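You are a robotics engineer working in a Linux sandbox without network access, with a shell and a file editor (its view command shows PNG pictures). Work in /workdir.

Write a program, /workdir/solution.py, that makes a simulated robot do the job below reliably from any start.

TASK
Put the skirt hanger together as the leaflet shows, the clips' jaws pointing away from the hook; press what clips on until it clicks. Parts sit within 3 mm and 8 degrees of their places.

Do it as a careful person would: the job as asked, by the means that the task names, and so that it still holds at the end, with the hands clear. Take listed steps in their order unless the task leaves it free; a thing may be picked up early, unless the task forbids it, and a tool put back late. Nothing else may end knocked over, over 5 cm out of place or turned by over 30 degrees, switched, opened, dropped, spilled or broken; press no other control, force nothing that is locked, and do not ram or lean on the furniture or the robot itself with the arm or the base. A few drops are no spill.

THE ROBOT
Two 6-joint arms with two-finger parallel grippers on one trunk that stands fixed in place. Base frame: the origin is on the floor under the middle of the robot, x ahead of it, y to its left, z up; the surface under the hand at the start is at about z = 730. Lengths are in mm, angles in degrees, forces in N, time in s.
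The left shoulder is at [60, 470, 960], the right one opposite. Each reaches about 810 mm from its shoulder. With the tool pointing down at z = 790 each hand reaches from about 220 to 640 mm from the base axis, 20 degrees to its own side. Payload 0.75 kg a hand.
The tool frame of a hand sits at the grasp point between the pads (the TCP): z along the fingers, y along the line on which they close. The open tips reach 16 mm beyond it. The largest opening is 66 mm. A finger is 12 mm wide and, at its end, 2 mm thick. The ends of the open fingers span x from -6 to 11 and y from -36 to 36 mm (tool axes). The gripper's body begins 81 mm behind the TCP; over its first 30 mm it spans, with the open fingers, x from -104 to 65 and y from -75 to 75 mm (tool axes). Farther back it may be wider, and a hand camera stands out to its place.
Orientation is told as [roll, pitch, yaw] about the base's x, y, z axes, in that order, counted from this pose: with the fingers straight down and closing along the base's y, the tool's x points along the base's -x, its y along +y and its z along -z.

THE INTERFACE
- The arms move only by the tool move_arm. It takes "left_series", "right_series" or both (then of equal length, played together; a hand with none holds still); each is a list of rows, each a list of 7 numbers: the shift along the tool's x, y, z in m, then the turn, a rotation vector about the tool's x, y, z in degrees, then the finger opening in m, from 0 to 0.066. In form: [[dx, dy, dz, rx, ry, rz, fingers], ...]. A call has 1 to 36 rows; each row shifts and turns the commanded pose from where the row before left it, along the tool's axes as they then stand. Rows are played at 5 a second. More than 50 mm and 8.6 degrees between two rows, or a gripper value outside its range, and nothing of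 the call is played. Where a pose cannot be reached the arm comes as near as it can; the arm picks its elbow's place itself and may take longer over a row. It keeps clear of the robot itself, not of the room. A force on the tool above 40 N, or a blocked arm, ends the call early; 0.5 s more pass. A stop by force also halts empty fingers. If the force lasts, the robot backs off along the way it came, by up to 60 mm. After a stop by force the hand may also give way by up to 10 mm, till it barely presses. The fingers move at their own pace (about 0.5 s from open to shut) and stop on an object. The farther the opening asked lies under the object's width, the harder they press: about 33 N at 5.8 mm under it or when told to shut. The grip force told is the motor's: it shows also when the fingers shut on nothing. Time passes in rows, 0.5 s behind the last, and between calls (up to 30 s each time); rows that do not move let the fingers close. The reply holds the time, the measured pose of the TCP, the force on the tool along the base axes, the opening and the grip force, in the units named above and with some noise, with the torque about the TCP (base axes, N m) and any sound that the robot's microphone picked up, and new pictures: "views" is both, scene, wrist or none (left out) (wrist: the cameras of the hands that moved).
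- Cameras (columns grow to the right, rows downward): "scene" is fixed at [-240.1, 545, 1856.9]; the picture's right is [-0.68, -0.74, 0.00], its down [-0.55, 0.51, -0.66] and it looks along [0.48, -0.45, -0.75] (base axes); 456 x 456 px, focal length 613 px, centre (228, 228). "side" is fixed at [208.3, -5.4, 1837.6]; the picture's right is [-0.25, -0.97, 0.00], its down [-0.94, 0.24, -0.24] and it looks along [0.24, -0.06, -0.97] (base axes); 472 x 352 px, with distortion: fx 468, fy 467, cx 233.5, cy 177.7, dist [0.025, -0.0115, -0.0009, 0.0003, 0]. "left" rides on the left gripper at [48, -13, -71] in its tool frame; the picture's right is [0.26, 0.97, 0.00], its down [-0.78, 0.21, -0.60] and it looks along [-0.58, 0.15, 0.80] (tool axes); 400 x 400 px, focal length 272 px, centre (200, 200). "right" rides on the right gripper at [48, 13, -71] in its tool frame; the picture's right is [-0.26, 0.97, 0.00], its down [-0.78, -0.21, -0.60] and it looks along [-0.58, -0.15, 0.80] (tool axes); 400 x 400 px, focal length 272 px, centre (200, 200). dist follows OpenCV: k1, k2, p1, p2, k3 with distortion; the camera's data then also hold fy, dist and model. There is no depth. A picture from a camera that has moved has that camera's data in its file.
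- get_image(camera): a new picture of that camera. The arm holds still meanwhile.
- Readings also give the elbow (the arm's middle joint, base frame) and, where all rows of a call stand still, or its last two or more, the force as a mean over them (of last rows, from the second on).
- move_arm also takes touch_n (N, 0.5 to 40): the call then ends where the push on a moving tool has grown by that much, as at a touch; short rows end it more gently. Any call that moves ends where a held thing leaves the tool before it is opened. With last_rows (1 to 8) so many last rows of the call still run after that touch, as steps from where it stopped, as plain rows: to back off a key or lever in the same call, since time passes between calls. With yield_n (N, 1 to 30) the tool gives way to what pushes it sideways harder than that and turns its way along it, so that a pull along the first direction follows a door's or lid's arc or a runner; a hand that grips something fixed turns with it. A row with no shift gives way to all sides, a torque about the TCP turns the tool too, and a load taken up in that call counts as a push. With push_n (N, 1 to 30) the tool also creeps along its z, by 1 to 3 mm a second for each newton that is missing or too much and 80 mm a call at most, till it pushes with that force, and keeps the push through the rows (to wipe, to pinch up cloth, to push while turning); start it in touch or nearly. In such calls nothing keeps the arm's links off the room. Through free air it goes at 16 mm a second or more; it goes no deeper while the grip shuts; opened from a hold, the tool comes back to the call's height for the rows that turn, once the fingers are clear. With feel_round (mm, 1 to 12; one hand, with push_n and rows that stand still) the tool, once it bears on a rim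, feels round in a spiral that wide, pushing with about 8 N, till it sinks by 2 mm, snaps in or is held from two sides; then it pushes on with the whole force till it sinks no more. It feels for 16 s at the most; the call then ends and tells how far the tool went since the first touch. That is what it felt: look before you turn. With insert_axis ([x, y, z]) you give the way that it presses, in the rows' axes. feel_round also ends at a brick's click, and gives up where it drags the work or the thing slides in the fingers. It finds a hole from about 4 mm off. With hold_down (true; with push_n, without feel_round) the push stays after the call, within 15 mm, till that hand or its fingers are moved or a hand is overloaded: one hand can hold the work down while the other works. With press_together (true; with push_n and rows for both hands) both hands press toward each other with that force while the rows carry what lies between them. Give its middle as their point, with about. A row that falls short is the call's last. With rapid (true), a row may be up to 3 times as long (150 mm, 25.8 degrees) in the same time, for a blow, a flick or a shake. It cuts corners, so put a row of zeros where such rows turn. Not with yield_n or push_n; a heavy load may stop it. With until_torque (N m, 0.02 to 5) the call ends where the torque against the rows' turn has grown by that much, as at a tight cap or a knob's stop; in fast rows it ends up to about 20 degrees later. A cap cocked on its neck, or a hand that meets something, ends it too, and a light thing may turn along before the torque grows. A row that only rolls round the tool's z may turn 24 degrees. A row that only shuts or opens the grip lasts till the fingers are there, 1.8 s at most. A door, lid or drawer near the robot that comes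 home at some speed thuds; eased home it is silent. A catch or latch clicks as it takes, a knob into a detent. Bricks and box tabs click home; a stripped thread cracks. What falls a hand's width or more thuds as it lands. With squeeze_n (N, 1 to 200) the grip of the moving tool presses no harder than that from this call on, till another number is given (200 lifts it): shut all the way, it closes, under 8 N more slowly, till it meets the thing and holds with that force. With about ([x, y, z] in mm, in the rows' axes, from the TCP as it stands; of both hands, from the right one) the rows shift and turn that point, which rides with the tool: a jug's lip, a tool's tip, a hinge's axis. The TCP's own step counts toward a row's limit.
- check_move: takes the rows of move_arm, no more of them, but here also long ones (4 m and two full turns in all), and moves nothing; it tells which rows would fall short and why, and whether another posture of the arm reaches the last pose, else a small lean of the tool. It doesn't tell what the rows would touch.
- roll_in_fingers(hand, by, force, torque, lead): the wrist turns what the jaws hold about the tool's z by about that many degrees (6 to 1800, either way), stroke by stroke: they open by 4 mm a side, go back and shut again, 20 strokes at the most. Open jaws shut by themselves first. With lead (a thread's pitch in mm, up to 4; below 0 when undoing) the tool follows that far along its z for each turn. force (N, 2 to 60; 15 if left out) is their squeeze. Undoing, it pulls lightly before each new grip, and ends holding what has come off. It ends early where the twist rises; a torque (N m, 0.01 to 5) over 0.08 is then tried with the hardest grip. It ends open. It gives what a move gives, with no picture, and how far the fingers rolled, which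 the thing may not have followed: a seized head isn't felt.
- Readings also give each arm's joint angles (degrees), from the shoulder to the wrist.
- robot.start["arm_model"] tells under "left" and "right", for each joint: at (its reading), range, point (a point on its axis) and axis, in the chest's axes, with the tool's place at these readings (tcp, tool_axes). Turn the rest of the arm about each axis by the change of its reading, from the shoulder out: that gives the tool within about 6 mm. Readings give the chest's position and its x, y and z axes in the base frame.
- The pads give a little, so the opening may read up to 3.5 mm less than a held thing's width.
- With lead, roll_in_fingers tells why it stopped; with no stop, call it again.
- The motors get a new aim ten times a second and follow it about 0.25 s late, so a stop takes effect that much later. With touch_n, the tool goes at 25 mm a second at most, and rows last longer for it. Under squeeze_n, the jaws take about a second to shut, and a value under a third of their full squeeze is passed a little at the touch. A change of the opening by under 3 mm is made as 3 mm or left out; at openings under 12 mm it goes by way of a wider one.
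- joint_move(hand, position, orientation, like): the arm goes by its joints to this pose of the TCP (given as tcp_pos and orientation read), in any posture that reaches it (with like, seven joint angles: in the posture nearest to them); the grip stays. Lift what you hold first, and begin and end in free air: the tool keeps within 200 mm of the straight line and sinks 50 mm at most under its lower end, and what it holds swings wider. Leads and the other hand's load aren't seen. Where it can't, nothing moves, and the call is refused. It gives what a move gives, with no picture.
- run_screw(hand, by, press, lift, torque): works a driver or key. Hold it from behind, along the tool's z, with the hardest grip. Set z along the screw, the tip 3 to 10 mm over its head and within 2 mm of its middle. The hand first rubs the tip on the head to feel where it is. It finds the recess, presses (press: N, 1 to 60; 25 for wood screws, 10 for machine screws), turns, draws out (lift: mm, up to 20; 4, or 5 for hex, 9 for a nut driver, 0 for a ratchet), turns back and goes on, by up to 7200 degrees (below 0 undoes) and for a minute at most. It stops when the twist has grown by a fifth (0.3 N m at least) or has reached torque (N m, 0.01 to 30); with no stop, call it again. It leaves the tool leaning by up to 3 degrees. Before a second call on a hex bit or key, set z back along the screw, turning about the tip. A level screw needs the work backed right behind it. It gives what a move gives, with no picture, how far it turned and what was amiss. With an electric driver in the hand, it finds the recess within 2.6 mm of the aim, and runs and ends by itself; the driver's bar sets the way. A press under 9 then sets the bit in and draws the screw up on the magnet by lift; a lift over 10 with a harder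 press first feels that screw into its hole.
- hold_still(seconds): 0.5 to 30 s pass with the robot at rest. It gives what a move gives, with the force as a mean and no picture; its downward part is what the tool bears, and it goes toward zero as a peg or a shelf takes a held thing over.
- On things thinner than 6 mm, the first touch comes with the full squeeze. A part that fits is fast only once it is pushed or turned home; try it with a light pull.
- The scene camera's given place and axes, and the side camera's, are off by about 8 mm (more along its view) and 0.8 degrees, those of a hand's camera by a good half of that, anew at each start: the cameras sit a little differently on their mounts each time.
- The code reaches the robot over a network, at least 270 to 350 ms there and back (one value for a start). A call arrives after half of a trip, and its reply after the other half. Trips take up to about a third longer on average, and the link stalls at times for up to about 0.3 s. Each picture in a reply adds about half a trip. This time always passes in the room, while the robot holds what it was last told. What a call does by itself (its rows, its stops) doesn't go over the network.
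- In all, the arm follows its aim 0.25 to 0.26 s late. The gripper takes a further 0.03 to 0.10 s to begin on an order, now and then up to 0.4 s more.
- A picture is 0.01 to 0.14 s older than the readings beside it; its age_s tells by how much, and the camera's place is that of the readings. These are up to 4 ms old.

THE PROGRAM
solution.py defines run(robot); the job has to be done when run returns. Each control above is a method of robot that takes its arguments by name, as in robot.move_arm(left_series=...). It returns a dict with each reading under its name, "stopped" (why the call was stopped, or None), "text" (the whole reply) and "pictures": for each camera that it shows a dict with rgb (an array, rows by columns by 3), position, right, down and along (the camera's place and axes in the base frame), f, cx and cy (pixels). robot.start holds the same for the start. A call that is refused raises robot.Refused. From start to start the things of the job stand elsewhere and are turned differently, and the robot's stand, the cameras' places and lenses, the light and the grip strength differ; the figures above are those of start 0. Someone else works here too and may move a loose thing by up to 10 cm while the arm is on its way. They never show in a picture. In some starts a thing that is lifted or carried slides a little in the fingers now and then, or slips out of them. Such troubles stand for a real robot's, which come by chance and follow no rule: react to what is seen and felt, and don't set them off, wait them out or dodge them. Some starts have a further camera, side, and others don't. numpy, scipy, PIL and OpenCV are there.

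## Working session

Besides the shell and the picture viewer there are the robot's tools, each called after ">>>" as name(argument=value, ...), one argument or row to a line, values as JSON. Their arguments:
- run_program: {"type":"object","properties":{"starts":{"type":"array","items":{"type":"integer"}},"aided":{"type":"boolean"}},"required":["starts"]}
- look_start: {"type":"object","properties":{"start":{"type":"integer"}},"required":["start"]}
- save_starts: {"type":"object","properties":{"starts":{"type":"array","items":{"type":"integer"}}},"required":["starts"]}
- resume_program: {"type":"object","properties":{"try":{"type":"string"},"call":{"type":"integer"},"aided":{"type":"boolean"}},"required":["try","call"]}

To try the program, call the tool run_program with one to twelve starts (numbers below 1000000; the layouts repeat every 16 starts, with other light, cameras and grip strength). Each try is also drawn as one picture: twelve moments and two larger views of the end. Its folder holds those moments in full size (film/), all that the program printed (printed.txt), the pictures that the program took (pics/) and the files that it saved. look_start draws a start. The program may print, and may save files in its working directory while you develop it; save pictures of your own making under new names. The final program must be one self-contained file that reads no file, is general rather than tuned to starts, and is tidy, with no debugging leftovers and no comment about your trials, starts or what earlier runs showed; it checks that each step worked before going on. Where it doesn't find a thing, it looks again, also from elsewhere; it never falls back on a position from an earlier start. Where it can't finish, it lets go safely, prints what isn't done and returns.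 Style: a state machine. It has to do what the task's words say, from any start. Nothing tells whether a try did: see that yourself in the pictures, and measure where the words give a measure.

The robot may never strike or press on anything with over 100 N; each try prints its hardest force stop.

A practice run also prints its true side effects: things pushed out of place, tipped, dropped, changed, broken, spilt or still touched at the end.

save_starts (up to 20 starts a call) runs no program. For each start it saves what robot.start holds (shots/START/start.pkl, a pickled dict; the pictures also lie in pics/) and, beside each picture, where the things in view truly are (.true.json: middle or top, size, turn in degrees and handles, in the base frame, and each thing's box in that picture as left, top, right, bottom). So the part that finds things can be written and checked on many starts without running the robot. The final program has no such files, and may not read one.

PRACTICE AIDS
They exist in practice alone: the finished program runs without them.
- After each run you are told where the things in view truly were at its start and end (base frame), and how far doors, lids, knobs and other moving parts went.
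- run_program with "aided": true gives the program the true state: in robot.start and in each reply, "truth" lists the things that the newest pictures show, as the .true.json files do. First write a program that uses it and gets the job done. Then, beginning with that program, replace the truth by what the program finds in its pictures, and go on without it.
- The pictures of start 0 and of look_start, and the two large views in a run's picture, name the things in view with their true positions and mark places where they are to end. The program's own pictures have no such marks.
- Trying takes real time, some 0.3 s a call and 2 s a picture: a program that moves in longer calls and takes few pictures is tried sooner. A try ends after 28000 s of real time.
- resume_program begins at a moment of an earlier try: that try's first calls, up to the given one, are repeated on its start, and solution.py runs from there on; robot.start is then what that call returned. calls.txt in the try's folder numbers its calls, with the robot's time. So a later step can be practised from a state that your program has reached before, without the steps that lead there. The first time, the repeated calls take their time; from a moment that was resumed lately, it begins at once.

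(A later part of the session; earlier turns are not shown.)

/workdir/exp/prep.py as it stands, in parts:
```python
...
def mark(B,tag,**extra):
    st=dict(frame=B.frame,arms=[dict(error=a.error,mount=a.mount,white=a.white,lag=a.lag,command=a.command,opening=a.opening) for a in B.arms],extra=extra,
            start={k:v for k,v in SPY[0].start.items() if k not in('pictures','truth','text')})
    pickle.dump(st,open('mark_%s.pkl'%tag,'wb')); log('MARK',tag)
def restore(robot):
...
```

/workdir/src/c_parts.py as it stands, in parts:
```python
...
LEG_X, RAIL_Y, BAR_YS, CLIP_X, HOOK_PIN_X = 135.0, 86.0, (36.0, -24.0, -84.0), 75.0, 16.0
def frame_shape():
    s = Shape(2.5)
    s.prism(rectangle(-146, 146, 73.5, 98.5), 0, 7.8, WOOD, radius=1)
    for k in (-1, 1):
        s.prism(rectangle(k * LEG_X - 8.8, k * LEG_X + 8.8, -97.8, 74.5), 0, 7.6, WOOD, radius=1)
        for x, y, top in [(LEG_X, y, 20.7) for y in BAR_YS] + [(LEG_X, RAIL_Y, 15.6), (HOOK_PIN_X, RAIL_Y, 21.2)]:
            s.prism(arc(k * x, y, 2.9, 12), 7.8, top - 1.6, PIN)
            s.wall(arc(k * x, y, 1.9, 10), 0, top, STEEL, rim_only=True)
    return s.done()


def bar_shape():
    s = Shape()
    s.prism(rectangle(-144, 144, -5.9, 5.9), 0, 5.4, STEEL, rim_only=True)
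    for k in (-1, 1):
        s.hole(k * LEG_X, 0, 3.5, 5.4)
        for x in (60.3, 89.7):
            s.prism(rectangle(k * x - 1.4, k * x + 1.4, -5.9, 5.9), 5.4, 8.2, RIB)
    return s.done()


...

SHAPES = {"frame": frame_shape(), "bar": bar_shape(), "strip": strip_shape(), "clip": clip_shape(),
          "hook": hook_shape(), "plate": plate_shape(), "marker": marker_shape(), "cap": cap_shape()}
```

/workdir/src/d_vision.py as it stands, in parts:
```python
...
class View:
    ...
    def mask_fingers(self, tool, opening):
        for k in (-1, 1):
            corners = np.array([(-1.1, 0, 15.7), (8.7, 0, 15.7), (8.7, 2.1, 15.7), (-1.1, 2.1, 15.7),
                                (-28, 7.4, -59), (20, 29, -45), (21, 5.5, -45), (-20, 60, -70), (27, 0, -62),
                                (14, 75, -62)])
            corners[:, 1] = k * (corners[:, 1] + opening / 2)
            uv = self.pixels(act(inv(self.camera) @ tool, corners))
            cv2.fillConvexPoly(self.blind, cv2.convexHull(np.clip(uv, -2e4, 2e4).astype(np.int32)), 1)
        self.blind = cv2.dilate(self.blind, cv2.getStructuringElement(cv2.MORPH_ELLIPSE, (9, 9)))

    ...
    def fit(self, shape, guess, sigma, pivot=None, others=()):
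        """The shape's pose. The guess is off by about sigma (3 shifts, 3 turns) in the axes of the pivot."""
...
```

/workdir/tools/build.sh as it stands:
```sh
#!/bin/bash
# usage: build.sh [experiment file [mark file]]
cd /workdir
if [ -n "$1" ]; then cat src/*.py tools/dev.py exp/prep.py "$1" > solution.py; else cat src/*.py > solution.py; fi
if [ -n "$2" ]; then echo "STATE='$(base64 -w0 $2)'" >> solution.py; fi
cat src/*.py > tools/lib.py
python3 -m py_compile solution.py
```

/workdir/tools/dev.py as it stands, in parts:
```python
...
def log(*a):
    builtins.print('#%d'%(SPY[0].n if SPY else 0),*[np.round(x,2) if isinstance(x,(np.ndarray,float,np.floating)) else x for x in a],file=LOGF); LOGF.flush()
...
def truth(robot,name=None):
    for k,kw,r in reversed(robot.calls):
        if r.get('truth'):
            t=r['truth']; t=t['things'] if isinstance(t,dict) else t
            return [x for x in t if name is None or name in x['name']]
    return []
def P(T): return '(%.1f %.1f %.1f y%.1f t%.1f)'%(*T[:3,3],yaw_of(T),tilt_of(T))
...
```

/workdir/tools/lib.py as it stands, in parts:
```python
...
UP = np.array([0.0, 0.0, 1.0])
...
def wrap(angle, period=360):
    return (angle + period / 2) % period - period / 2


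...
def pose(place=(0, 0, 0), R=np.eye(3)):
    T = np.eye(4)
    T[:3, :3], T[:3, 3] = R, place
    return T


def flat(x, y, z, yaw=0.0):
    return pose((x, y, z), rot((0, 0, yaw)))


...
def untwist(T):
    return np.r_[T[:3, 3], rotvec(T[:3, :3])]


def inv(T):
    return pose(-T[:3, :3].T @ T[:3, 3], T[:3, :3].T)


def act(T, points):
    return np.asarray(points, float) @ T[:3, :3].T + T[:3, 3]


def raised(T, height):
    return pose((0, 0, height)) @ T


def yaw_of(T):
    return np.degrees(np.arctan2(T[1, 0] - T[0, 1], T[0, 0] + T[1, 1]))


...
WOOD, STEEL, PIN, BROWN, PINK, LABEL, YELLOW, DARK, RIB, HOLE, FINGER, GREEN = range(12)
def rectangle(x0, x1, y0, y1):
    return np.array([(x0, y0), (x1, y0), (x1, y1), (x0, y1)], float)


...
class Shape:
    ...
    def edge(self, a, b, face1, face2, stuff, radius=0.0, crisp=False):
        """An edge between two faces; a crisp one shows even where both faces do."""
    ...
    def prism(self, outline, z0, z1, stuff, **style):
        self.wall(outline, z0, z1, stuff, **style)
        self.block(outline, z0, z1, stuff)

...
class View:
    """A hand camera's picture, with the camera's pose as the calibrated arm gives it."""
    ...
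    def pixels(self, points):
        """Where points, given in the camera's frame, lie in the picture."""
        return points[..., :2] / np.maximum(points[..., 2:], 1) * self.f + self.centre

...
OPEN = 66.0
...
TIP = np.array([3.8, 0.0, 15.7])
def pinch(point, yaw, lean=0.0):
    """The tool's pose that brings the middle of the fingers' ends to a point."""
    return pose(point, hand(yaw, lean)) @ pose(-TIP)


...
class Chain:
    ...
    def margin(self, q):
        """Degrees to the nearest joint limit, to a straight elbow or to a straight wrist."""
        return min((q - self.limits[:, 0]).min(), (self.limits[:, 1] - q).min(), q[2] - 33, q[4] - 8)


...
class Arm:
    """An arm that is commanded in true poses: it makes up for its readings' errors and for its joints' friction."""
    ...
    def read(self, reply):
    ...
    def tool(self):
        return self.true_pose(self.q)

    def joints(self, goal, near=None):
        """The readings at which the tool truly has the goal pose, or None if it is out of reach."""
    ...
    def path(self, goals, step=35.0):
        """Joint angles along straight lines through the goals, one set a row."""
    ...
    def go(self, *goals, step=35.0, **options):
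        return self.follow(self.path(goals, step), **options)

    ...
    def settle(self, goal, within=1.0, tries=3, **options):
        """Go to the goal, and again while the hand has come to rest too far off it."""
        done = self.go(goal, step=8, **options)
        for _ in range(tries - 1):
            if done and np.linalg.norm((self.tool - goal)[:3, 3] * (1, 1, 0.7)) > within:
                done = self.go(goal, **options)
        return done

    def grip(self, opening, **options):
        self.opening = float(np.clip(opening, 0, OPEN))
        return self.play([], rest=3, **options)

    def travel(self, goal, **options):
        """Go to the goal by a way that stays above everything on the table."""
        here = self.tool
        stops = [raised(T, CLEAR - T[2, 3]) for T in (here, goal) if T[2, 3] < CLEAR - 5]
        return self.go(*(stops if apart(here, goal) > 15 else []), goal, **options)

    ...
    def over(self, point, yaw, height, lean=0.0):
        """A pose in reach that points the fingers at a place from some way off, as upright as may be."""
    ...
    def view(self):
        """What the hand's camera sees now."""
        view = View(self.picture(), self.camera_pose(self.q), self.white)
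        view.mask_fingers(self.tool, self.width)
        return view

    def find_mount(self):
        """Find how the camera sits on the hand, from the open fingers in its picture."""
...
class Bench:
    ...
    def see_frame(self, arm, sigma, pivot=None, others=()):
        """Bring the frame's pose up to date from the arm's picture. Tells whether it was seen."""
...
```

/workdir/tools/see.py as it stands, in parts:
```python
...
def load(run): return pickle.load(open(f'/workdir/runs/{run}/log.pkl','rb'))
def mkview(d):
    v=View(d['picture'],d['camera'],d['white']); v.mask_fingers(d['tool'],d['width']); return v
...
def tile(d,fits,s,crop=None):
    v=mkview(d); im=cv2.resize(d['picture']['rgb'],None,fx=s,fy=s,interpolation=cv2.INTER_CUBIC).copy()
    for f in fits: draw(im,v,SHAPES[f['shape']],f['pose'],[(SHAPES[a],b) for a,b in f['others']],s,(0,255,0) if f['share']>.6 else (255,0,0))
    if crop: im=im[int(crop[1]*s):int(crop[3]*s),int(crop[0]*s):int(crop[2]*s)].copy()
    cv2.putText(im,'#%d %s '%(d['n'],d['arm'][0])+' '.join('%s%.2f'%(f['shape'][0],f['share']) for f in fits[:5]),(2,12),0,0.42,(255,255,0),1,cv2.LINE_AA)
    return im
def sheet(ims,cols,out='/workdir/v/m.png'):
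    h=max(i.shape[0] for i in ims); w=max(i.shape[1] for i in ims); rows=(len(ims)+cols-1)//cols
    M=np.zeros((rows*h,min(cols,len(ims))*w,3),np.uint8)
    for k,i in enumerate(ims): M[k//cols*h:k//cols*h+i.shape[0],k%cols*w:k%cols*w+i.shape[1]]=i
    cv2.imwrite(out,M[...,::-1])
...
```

View /workdir/v/m.png

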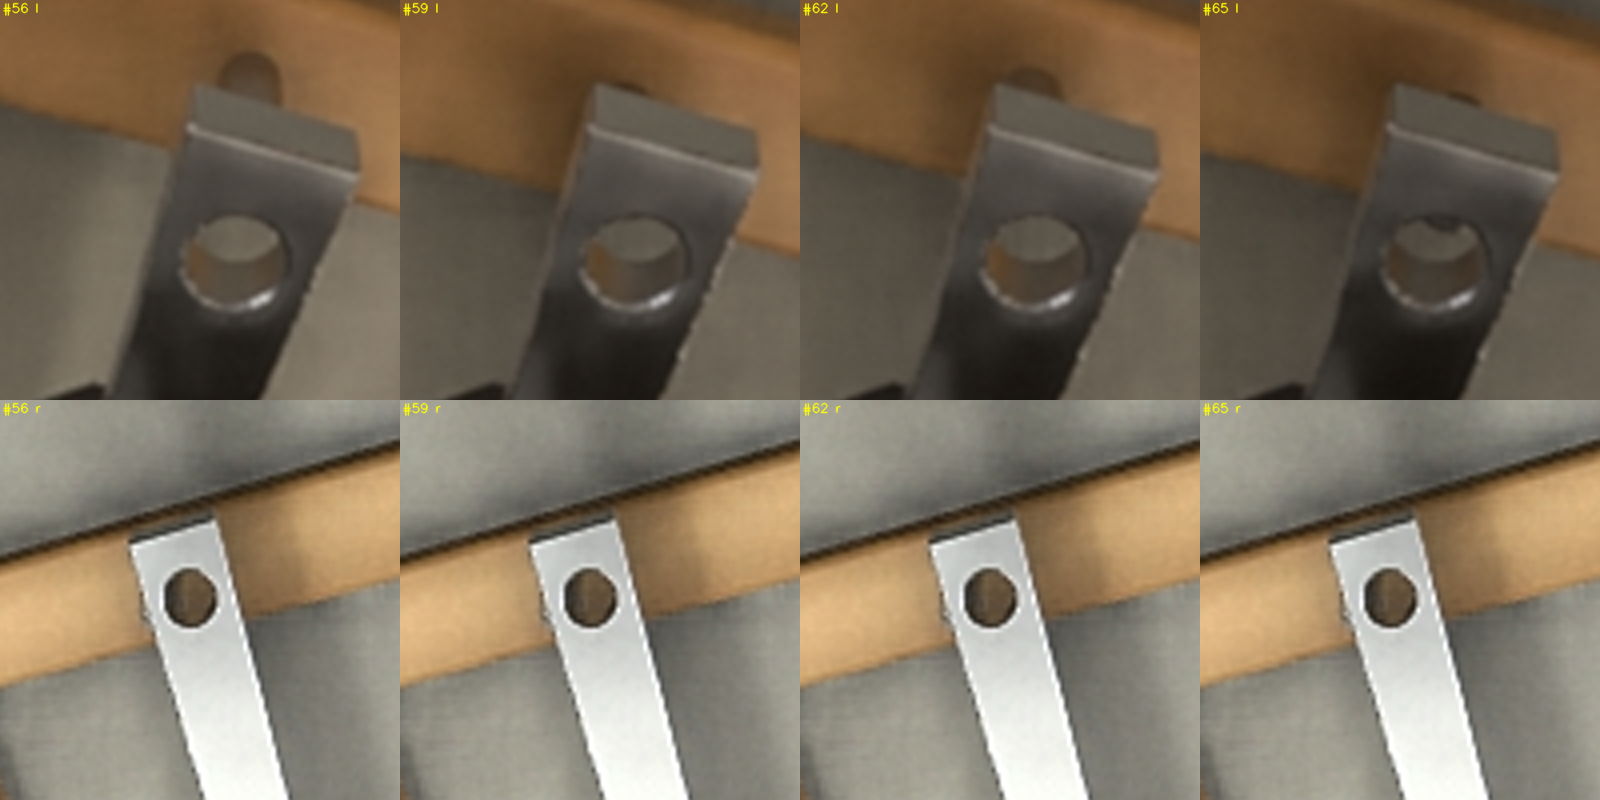

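```bash
cd /workdir
cat > /tmp/t3.py <<'E'
import sys
sys.path.insert(0,'tools')
from see import *
calls,DATA,V,F=load('012_start2')
ims=[]
for n,a in((46,'left'),(47,'left'),(52,'left'),(36,'right')):
    d=[d for d in V if d['n']==n and d['arm']==a][0]; v=mkview(d); im=(255*(tile(d,[],1.5)/255.)**.6).astype(np.uint8)
    c,_=cv2.findContours(cv2.resize(v.blind,None,fx=1.5,fy=1.5),cv2.RETR_LIST,cv2.CHAIN_APPROX_NONE); cv2.drawContours(im,c,-1,(255,0,0),1); ims.append(im)
sheet(ims,2)
E
python3 /tmp/t3.py
```

```text
(no output)
```

View /workdir/v/m.png

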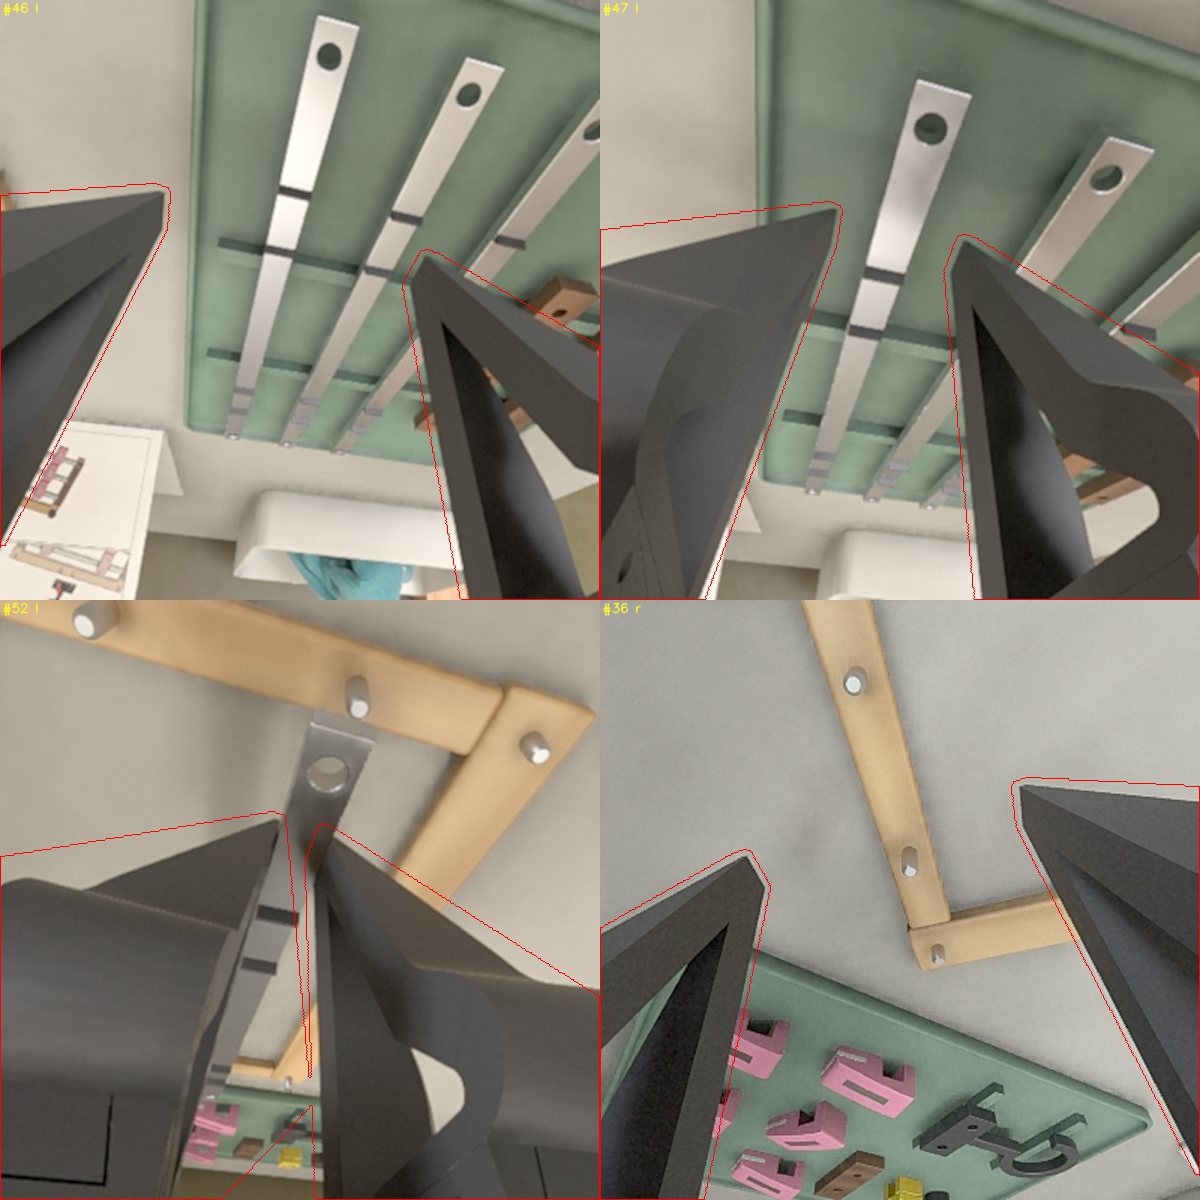

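```bash
cd /workdir && cat > /tmp/t3.py <<'E'
import sys
sys.path.insert(0,'tools')
from see import *
from scipy.optimize import minimize
L=pickle.load(open('runs/006_start0/log.pkl','rb'))
class Rb: pass
r=Rb(); r.start=L[0]['r'] if 'arm_model' in L[0]['r'] else pickle.load(open('shots/0/start.pkl','rb'))
S=[]
for a in('right','left'):
    A=Arm(r,a); E=[e for e in L if e.get('tag')=='finger' and e['arm']==a]
    A.read(E[0]['r']); A.find_mount()
    for e in E:
        im=e['r']['pictures'][a]['rgb']; dark=cv2.morphologyEx((cv2.GaussianBlur(im.max(2),(0,0),1)<62).astype(np.uint8),cv2.MORPH_CLOSE,np.ones((5,5)))
        S.append((View(e['r']['pictures'][a],A.mount,A.white),e['r'][a+'_grip_width'],dark,im))
tip=[(-1.1,0,15.7),(8.7,0,15.7),(8.7,2.1,15.7),(-1.1,2.1,15.7),(-28,7.4,-59)]
x0=np.array([(15.9,17.7,-20),(15.9,5,-20),(0,30,-35),  (-17,5,-30),(16,8,-25),(12,28,-28),(18,12,-60),(14,60,-65),(-28,8,-60),(-20,60,-65)],float)
def mask(v,w,x):
    m=np.zeros((400,400),np.uint8)
    for piece in(np.vstack([tip,x[:3]]),x[3:]):
        for k in(-1,1):
            c=piece.copy(); c[:,1]=k*(c[:,1]+w/2); uv=v.pixels(act(inv(v.camera),c))
            cv2.fillConvexPoly(m,cv2.convexHull(np.clip(uv,-2e4,2e4).astype(np.int32)),1)
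    return m
def cost(x):
    return sum(4*(d>m).sum()+(m>d).sum() for v,w,d,_ in S for m in[mask(v,w,x)])+3*((x-x0)**2).sum()
rng=np.random.default_rng(0); x=x0.copy(); c=cost(x); print(c)
for it in range(6000):
    y=x.copy(); y[rng.integers(len(x))]+=rng.normal(size=3)*rng.choice([.5,2,5]); k=cost(y)
    if k<c: x,c=y,k
print(c,np.round(x).astype(int).tolist()); x=np.round(x)
ims=[]
for v,w,d,im in S:
    im=(255*(im/255.)**.6).astype(np.uint8); cc,_=cv2.findContours(mask(v,w,x),cv2.RETR_LIST,cv2.CHAIN_APPROX_NONE); cv2.drawContours(im,cc,-1,(255,0,0),1); ims.append(im)
sheet(ims,4)
E
python3 /tmp/t3.py
```

```text
227898.0
144188.80343162396 [[16, 17, -20], [16, 3, -21], [18, 26, -37], [-18, 6, -30], [19, 5, -25], [12, 28, -28], [30, 6, -52], [27, 58, -64], [-24, 7, -67], [-20, 60, -65]]
```

View /workdir/v/m.png

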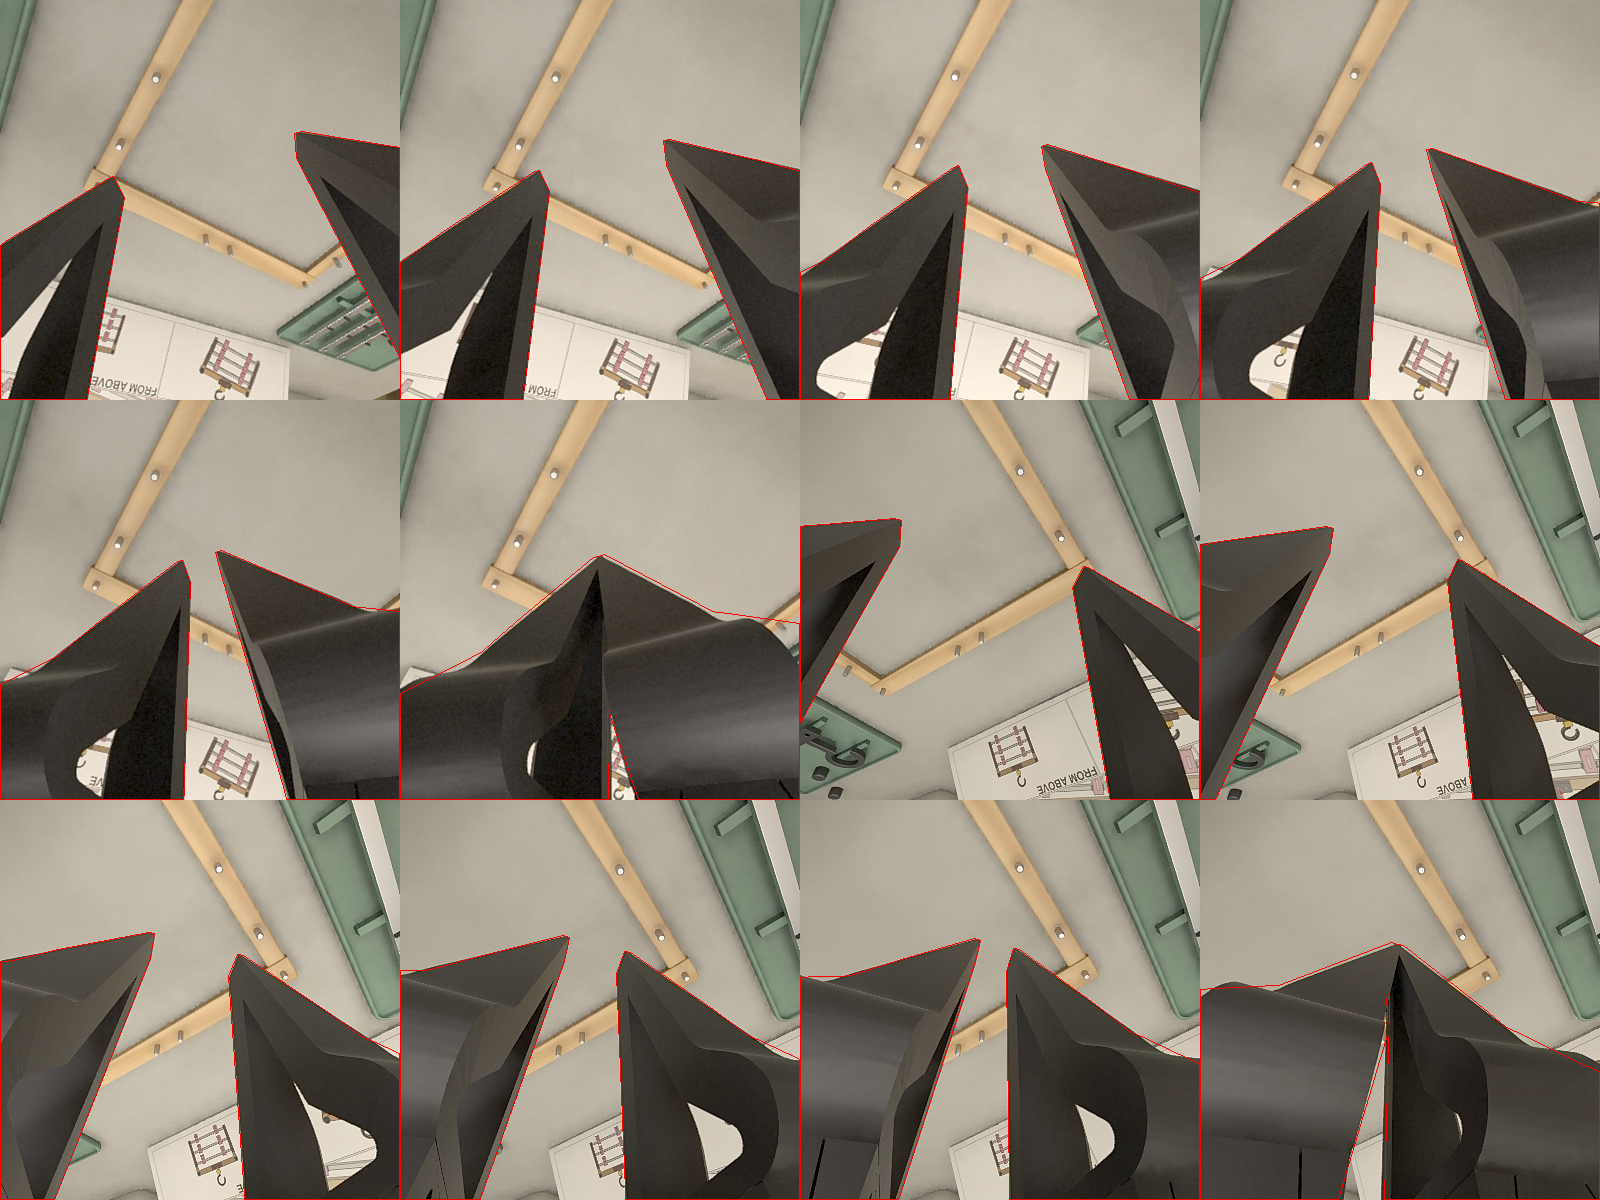

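```bash
cd /workdir && python3 - <<'E'
s=open('src/d_vision.py').read()
a=s.index("        for k in (-1, 1):\n            corners = np.array([(-1.1"); b=s.index("            uv = self.pixels(act(inv(self.camera) @ tool, corners))")
s=s[:a]+'''        for k, piece in product((-1, 1), FINGER_PIECES):
            corners = (np.array(piece) + (0, opening / 2, 0)) * (1, k, 1)
'''+s[b:]
open('src/d_vision.py','w').write(s)
s=open('src/c_parts.py').read()
s=s.replace('''SHAPES = {''','''FINGER_PIECES = ([(-1.1, 0, 15.7), (8.7, 0, 15.7), (8.7, 2.1, 15.7), (-1.1, 2.1, 15.7), (-28, 7.4, -59),
                  (16, 17, -20), (16, 3, -21), (18, 26, -37)],
                 [(-18, 6, -30), (19, 5, -25), (12, 28, -28), (30, 6, -52), (27, 58, -64), (-24, 7, -67),
                  (-20, 60, -65)])
SHAPES = {''')
s=s.replace("s.prism(rectangle(-144, 144, -5.9, 5.9), 0, 5.4, STEEL, rim_only=True)","""s.prism(rectangle(-144, 144, -5.9, 5.9), 0, 5.4, STEEL, rim_only=True)
    for k in (-1, 1):
        s.edge((k * 144, -5.9, 0), (k * 144, 5.9, 0), -UP, (k, 0, 0), STEEL)""")
open('src/c_parts.py','w').write(s)
E
cat > exp/e7.py <<'E'
def body(robot):
    B,X=restore(robot); L,R=B.arms; loose=X['loose']
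    sh=SHAPES['bar']
    T=min(loose['bar'],key=lambda T:T[1,3]); T=flat(*T[:3,3],wrap(yaw_of(T),180))
    seat=flat(0,BAR_YS[0],7.6)
    for lean in range(10,45,3):
        G=pinch((0,0,-1),0,lean)
        q=L.joints(raised(B.frame@seat@G,15))
        if q is not None and L.chain.margin(q)>8: break
    log('lean',lean)
    L.opening=OPEN; L.travel(L.over(act(T,(-110,0,0)),0,90),look=True)
    f=L.view().fit(sh,T,(6,6,4,.7,.7,3),pose(act(T,(-90,0,0)))); log('bar',f.share,f.seen,P(f.pose),P(T)); T=f.pose
    L.opening=32; L.go(raised(T@G,18),look=True)
    f=L.view().fit(sh,T,(2,2,2,.4,.4,.5),pose(act(T@G,TIP))); log('bar',f.share,f.seen,P(f.pose)); T=f.pose
    L.settle(T@G); log('at',untwist(inv(T@G)@L.tool),L.force)
    L.grip(0,look=True); log('grip',L.width,L.force)
    H0=inv(L.tool)@T
    def inhand(H):
        f=L.view().fit(sh,L.tool@H,(1.5,1,1,1,1,1),L.tool@H); H=inv(L.tool)@f.pose
        log('held',f.share,f.seen,untwist(G@H),L.width,L.force,[(t['centre'],t['yaw'],t['tilt']) for t in truth(robot,'bar')][:1]); return H
    H=inhand(H0)
    L.go(raised(L.tool,12),step=5,look=True); H=inhand(H)
    L.travel(raised(B.frame@seat,35)@inv(H),look=True); H=inhand(H)
    FR=B.frame
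    B.see_frame(L,(3,3,3,.5,.5,.7),pose(act(L.tool,TIP)),[(sh,L.tool@H)])
    far=act(B.frame@seat,(125,0,13))
    R.opening=OPEN; R.travel(R.over(far,90,70),look=True)
    mark(B,'b',H=H,loose=loose,FR=FR)
    def ends(rel): return np.r_[act(rel,(-135,0,0))+(135,0,0),act(rel,(135,0,0))-(135,0,0)]
    def observe(H,FR):
        v=R.view(); rel=inv(B.frame)@L.tool@H
        ff=v.fit(SHAPES['frame'],FR,(3,3,3,.4,.4,.5),pose(far),[(sh,FR@rel)]); FR=ff.pose
        fb=v.fit(sh,FR@rel,(2,2,1.5,.5,.8,.8),FR@rel)
        log('  kin',ends(inv(seat)@rel),'obs',ends(inv(FR@seat)@fb.pose),fb.share,ff.share,P(FR))
        return inv(L.tool)@B.frame@inv(FR)@fb.pose,FR
    rng=np.random.default_rng(0)
    for trial in range(4):
        for it in range(4):
            goal=raised(B.frame@seat,17)@inv(H)
            L.settle(goal,0.7,look=True)
            f=L.view().fit(SHAPES['frame'],B.frame,(1.5,1.5,1.5,.3,.3,.3),pose(act(L.tool,TIP)),[(sh,L.tool@H)])
            log('  left sees frame',untwist(inv(B.frame)@f.pose),f.share,f.seen)
            H,FR=observe(H,FR)
            e=ends(inv(B.frame@seat)@L.tool@H)
            if it and np.abs(e[[0,1,3,4]]).max()<0.9: break
        L.go(raised(B.frame@seat,-1)@inv(H),step=2)
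        log('down',ends(inv(B.frame@seat)@L.tool@H),L.force)
        observe(H,FR)
        L.go(raised(B.frame@seat,20)@inv(H),step=3)
E
tools/build.sh exp/e7.py runs/012_start2/mark_a.pkl
```

```text
(no output)
```

>>> resume_program(
  try="012_start2",
  call=45,
  aided=true,
)

```text
start 2: the program ran to its end; ended at 260 s after 40 calls; force stops 0; side effects: hanger bar is still touched; picture: runs/013_start2/film.png
truly, at the start (base frame, mm): hanger frame middle [418.0, -64.0, 741.0], turned -132.0 degrees; clip bar middle [450.0, 180.0, 748.0], turned 0.0 degrees; clip bar middle [450.0, 223.0, 748.0], turned 0.0 degrees; clip bar middle [450.0, 266.0, 748.0], turned 0.0 degrees; side strip middle [450.0, 310.0, 747.0], turned -90.0 degrees; side strip middle [450.0, 356.0, 747.0], turned -90.0 degrees; skirt clip middle [335.0, -321.0, 745.0], turned -86.0 degrees; skirt clip middle [335.0, -394.0, 745.0], turned -95.0 degrees; skirt clip middle [335.0, -470.0, 745.0], turned -88.0 degrees; skirt clip middle [413.0, -321.0, 745.0], turned -86.0 degrees; skirt clip middle [408.0, -394.0, 745.0], turned -27.0 degrees; skirt clip middle [413.0, -470.0, 745.0], turned -88.0 degrees; hanger hook middle [534.0, -340.0, 746.0], turned -90.0 degrees; head plate middle [472.0, -455.0, 739.0], turned -90.0 degrees; size marker middle [523.0, -455.0, 743.0], turned -90.0 degrees; corner cap middle [563.0, -462.0, 742.0], turned -109.0 degrees
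truly, at the end (base frame, mm): hanger frame middle [392.0, -69.0, 741.0], turned -86.0 degrees; clip bar middle [424.0, -66.0, 743.0], turned -88.0 degrees; clip bar middle [450.0, 223.0, 748.0], turned 0.0 degrees; clip bar middle [450.0, 266.0, 748.0], turned 0.0 degrees; side strip middle [450.0, 310.0, 747.0], turned -90.0 degrees; side strip middle [450.0, 356.0, 747.0], turned -90.0 degrees; skirt clip middle [335.0, -321.0, 745.0], turned -86.0 degrees; skirt clip middle [335.0, -394.0, 745.0], turned -95.0 degrees; skirt clip middle [335.0, -470.0, 745.0], turned -88.0 degrees; skirt clip middle [413.0, -321.0, 745.0], turned -86.0 degrees; skirt clip middle [408.0, -394.0, 745.0], turned -27.0 degrees; skirt clip middle [413.0, -470.0, 745.0], turned -88.0 degrees; hanger hook middle [534.0, -340.0, 746.0], turned -90.0 degrees; head plate middle [472.0, -455.0, 739.0], turned -90.0 degrees; size marker middle [523.0, -455.0, 743.0], turned -90.0 degrees; corner cap middle [563.0, -462.0, 742.0], turned -109.0 degrees
```

```bash
cd /workdir && cat $(ls -d runs/* | tail -1)/out.txt | cut -c1-250
```

```text
#0 lean 34
#1 bar 0.88 265.15 (453.4 173.5 744.3 y-0.7 t0.1) (452.0 172.0 743.0 y-2.2 t0.0)
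#2 bar 0.85 177.56 (454.2 172.3 744.0 y-1.2 t0.6)
#5 at [ 3.01 -4.05 -0.74  0.26  0.16 -0.55] [-1.8  1.2 -0.7]
#6 grip 10.9 [ 0.6 -0.4 -1. ]
#6 held 0.11 158.85 [ 2.49  5.1   1.29  0.66 -0.22  0.5 ] 10.9 [ 0.6 -0.4 -1. ] [([450.0, 175.0, 748.0], 0.0, 0)]
#7 held 0.11 159.01 [ 2.24  5.35  1.43  0.5  -0.09  0.39] 10.9 [ 3.8 -4.2 -5.5] [([450.0, 175.0, 755.0], 0.0, 0)]
#9 held 0.13 161.48 [0.43 5.44 0.73 0.51 0.98 1.16] 10.9 [-6.6  8.   2.3] [([393.0, -85.0, 772.0], -90.0, 1)]
#9 see frame left 196.26 0.76 [ 0.03  0.92  0.33 -0.18  0.21  0.12]
#10 MARK b
#13   left sees frame [ 0.22  0.72  0.46  0.13 -0.04  0.39] 0.75 156.44
#13   kin [-1.72  0.82 16.04 -1.72 -0.45 14.71] obs [-1.25 -3.23 17.89 -1.31 -7.36 22.29] 0.69 0.79 (369.6 -91.5 730.5 y-89.9 t0.1)
#16   left sees frame [2.69 4.58 0.43 0.14 0.28 0.26] 0.4 130.53
#16   kin [-1.25 -0.02 13.64 -1.25  0.89 13.54] obs [ 2.41 -3.34 14.78  2.27 -7.44 22.35] 0.63 0.79 (369.6 -91.5 730.5 y-89.9 t0.1)
#18   left sees frame [-0.03 -0.01  0.05 -0.01  0.02 -0.02] 0.14 125.87
#18   kin [ 0.05  0.17 17.34  0.05 -0.58 18.25] obs [ 2.47 -3.2  19.76  2.42 -7.42 23.11] 0.59 0.79 (369.6 -91.5 730.5 y-89.9 t0.1)
#21   left sees frame [-0.25 -0.1   0.01 -0.04 -0.12  0.  ] 0.15 127.93
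#21   kin [ 2.37 -2.25 15.94  2.37 -3.07 15.91] obs [ 5.32 -3.38 16.51  5.23 -7.44 22.43] 0.63 0.8 (369.6 -91.5 730.5 y-89.9 t0.1)
#22 down [10.78  0.69 15.   10.63 -0.5  24.09] [-7.3  8.8 15.1]
#22   kin [10.78  0.69 15.   10.63 -0.5  24.09] obs [10.97 -3.38 14.38 10.73 -7.48 25.1 ] 0.59 0.79 (369.6 -91.5 730.5 y-89.9 t0.1)
#26   left sees frame [-0.16  0.61 -0.04  0.    0.08  0.02] 0.13 132.7
#26   kin [ 3.27 -2.32 17.83  3.25 -3.65 20.31] obs [ 5.66 -3.37 16.62  5.55 -7.45 23.51] 0.63 0.8 (369.6 -91.5 730.5 y-89.9 t0.1)
#29   left sees frame [-0.44  0.96 -0.4   0.02  0.07  0.03] 0.13 130.37
#29   kin [ 4.74 -4.1  18.74  4.72 -5.84 20.9 ] obs [ 6.98 -3.41 17.36  6.96 -7.48 23.51] 0.64 0.8 (369.6 -91.5 730.5 y-89.9 t0.1)
#32   left sees frame [-0.13 -0.11 -1.11 -0.06  0.2  -0.03] 0.13 125.11
#32   kin [ 5.64 -4.01 18.51  5.7  -5.6  21.17] obs [ 5.43 -3.21 16.84  6.93 -7.57 22.61] 0.64 0.8 (369.6 -91.5 730.5 y-89.9 t0.1)
#35   left sees frame [-0.64  0.82 -1.46 -0.03  0.23  0.04] 0.13 125.3
#35   kin [ 4.36 -3.39 18.81  5.95 -6.36 19.73] obs [-13.87   6.07  37.82  24.24 -17.59   0.06] 0.07 0.8 (369.6 -91.5 730.5 y-89.9 t0.1)
#36 down [ -9.58  14.21  35.67  28.54 -17.01   3.91] [-7.4  7.4 12.4]
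#36   kin [ -9.58  14.21  35.67  28.54 -17.01   3.91] obs [-30094.15  37825.52  66973.78  30113.12 -37828.31 -66934.23] 0.0 0.75 (369.6 -91.5 730.5 y-89.9 t0.1)
#40   left sees frame [-1.03  1.26 -1.07 -0.03  0.11  0.01] 0.05 121.56
#40   kin [-20.05  17.13  40.1   16.6  -15.68  -2.36] obs [-28128.54  38684.55  67875.64  28125.41 -38682.21 -67838.06] 0.0 0.76 (369.6 -91.5 730.5 y-89.9 t0.1)
#40 Traceback (most recent call last):
  File "solution.py", line 1028, in dev_run
    try: body(robot)
         ~~~~^^^^^^^
  File "solution.py", line 1109, in body
    L.settle(goal,0.7,look=True)
    ~~~~~~~~^^^^^^^^^^^^^^^^^^^^
  File "solution.py", line 750, in settle
    done = self.go(goal, step=8, **options)
  File "solution.py", line 735, in go
    return self.follow(self.path(goals, step), **options)
                       ~~~~~~~~~^^^^^^^^^^^^^
  File "solution.py", line 680, in path
    raise Unreachable(self.name)
<run_path>.Unreachable: left
```

```bash
cd /workdir && python3 - <<'E'
import sys
sys.path.insert(0,'tools')
from see import *
calls,DATA,V,F=load('013_start2')
for i,(k,kw,r) in enumerate(calls[:14]):
    rows=np.array(kw.get('left_series',[[0]*7]))
    print(i,k,len(rows),rows[:,:3].sum(0)*1000,rows[:,3:6].sum(0),r['left_tcp_pos'],r['left_orientation'],r['left_joint angles'],r['left_ft_force'])
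E
python3 tools/see.py 013_start2 1 16 1 4
```

```text
0 start 1 [0 0 0] [0 0 0] [298.0, 395.9, 931.8] [2.3, 4.7, -22.6] [19.3, -11.7, 0.0, 128.5, -2.8, 67.9, -2.3] [-3.9, 1.5, -0.6]
1 move_arm 12 [ -99.35 -189.6    85.15] [ -0.95  -1.55 -19.6 ] [345.4, 190.7, 835.2] [4.6, 2.0, -3.6] [45.4, 23.4, 0.0, 102.9, -2.4, 58.4, 43.1] [-3.2, 4.5, 1.8]
2 move_arm 20 [-85.49 -11.52  88.29] [ -0.8  -36.83  -4.22] [458.3, 181.1, 777.2] [7.1, -35.4, -6.0] [47.0, 35.3, 0.0, 105.3, -62.8, 31.9, 96.0] [-0.7, -1.0, 1.7]
3 move_arm 4 [ 6.52 -3.55 13.48] [ 0.53 -1.21  0.52] [460.9, 180.2, 763.5] [7.0, -36.8, -7.2] [46.9, 37.4, 0.0, 105.7, -69.7, 30.3, 102.3] [0.4, -1.0, 2.3]
4 move_arm 2 [1.39 0.64 0.61] [-0.19  0.25 -0.58] [459.2, 181.8, 760.3] [6.9, -36.4, -6.4] [46.9, 37.7, 0.0, 105.7, -69.1, 30.4, 102.5] [-2.3, 2.0, 2.3]
5 move_arm 2 [-8.94 -3.05 -4.47] [ 0.48 -0.85 -0.82] [459.7, 182.2, 760.5] [6.9, -36.3, -5.9] [46.9, 37.8, 0.0, 105.5, -68.6, 30.7, 102.4] [-1.8, 1.2, -0.7]
6 move_arm 3 [0. 0. 0.] [0. 0. 0.] [460.7, 181.2, 760.8] [6.6, -36.4, -6.1] [46.8, 37.7, 0.0, 105.4, -68.8, 30.3, 102.3] [0.6, -0.4, -1.0]
7 move_arm 4 [-2.58  1.98 -8.29] [0.03 0.6  0.14] [459.6, 181.9, 767.4] [6.7, -35.9, -6.0] [46.7, 36.6, 0.0, 105.5, -66.3, 30.7, 99.7] [3.8, -4.2, -5.5]
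8 move_arm 36 [-122.5  -199.85   -5.77] [39.54 -0.05 82.21] [396.4, -63.7, 790.5] [-1.6, -27.5, -90.9] [52.1, 55.7, 0.0, 56.2, 24.0, 49.6, -52.0] [-6.9, 7.8, 1.7]
9 move_arm 3 [ 2.49 -1.75 20.55] [ 1.25 -2.01  3.19] [394.6, -72.6, 772.1] [-1.4, -29.3, -94.5] [52.1, 59.2, 0.0, 53.6, 27.4, 49.1, -57.7] [-6.6, 8.0, 2.3]
10 move_arm 1 [0 0 0] [0 0 0] [400.9, -67.6, 768.4] [-1.3, -29.1, -94.2] [51.4, 59.6, 0.0, 53.5, 27.3, 49.1, -58.0] [-4.2, 8.4, 0.1]
11 move_arm 4 [ 6.34  1.22 14.76] [ 0.39 -1.17  0.65] [400.7, -70.7, 755.7] [-1.2, -30.3, -95.0] [51.3, 61.3, 0.0, 52.9, 29.4, 47.7, -60.7] [-7.2, 9.7, 2.8]
12 move_arm 2 [-0.17  0.05 -0.09] [ 0.04 -0.09 -0.11] [401.6, -72.0, 755.7] [-0.9, -30.6, -95.1] [51.3, 61.4, 0.0, 52.9, 29.7, 47.2, -61.1] [-2.8, 5.5, 1.2]
13 move_arm 2 [-3.87  0.66 -4.25] [-0.14 -0.29  0.19] [401.0, -71.0, 756.1] [-1.4, -30.4, -95.0] [51.2, 61.5, 0.0, 52.6, 29.6, 48.0, -60.8] [-1.8, 3.9, -2.0]
9 views
```

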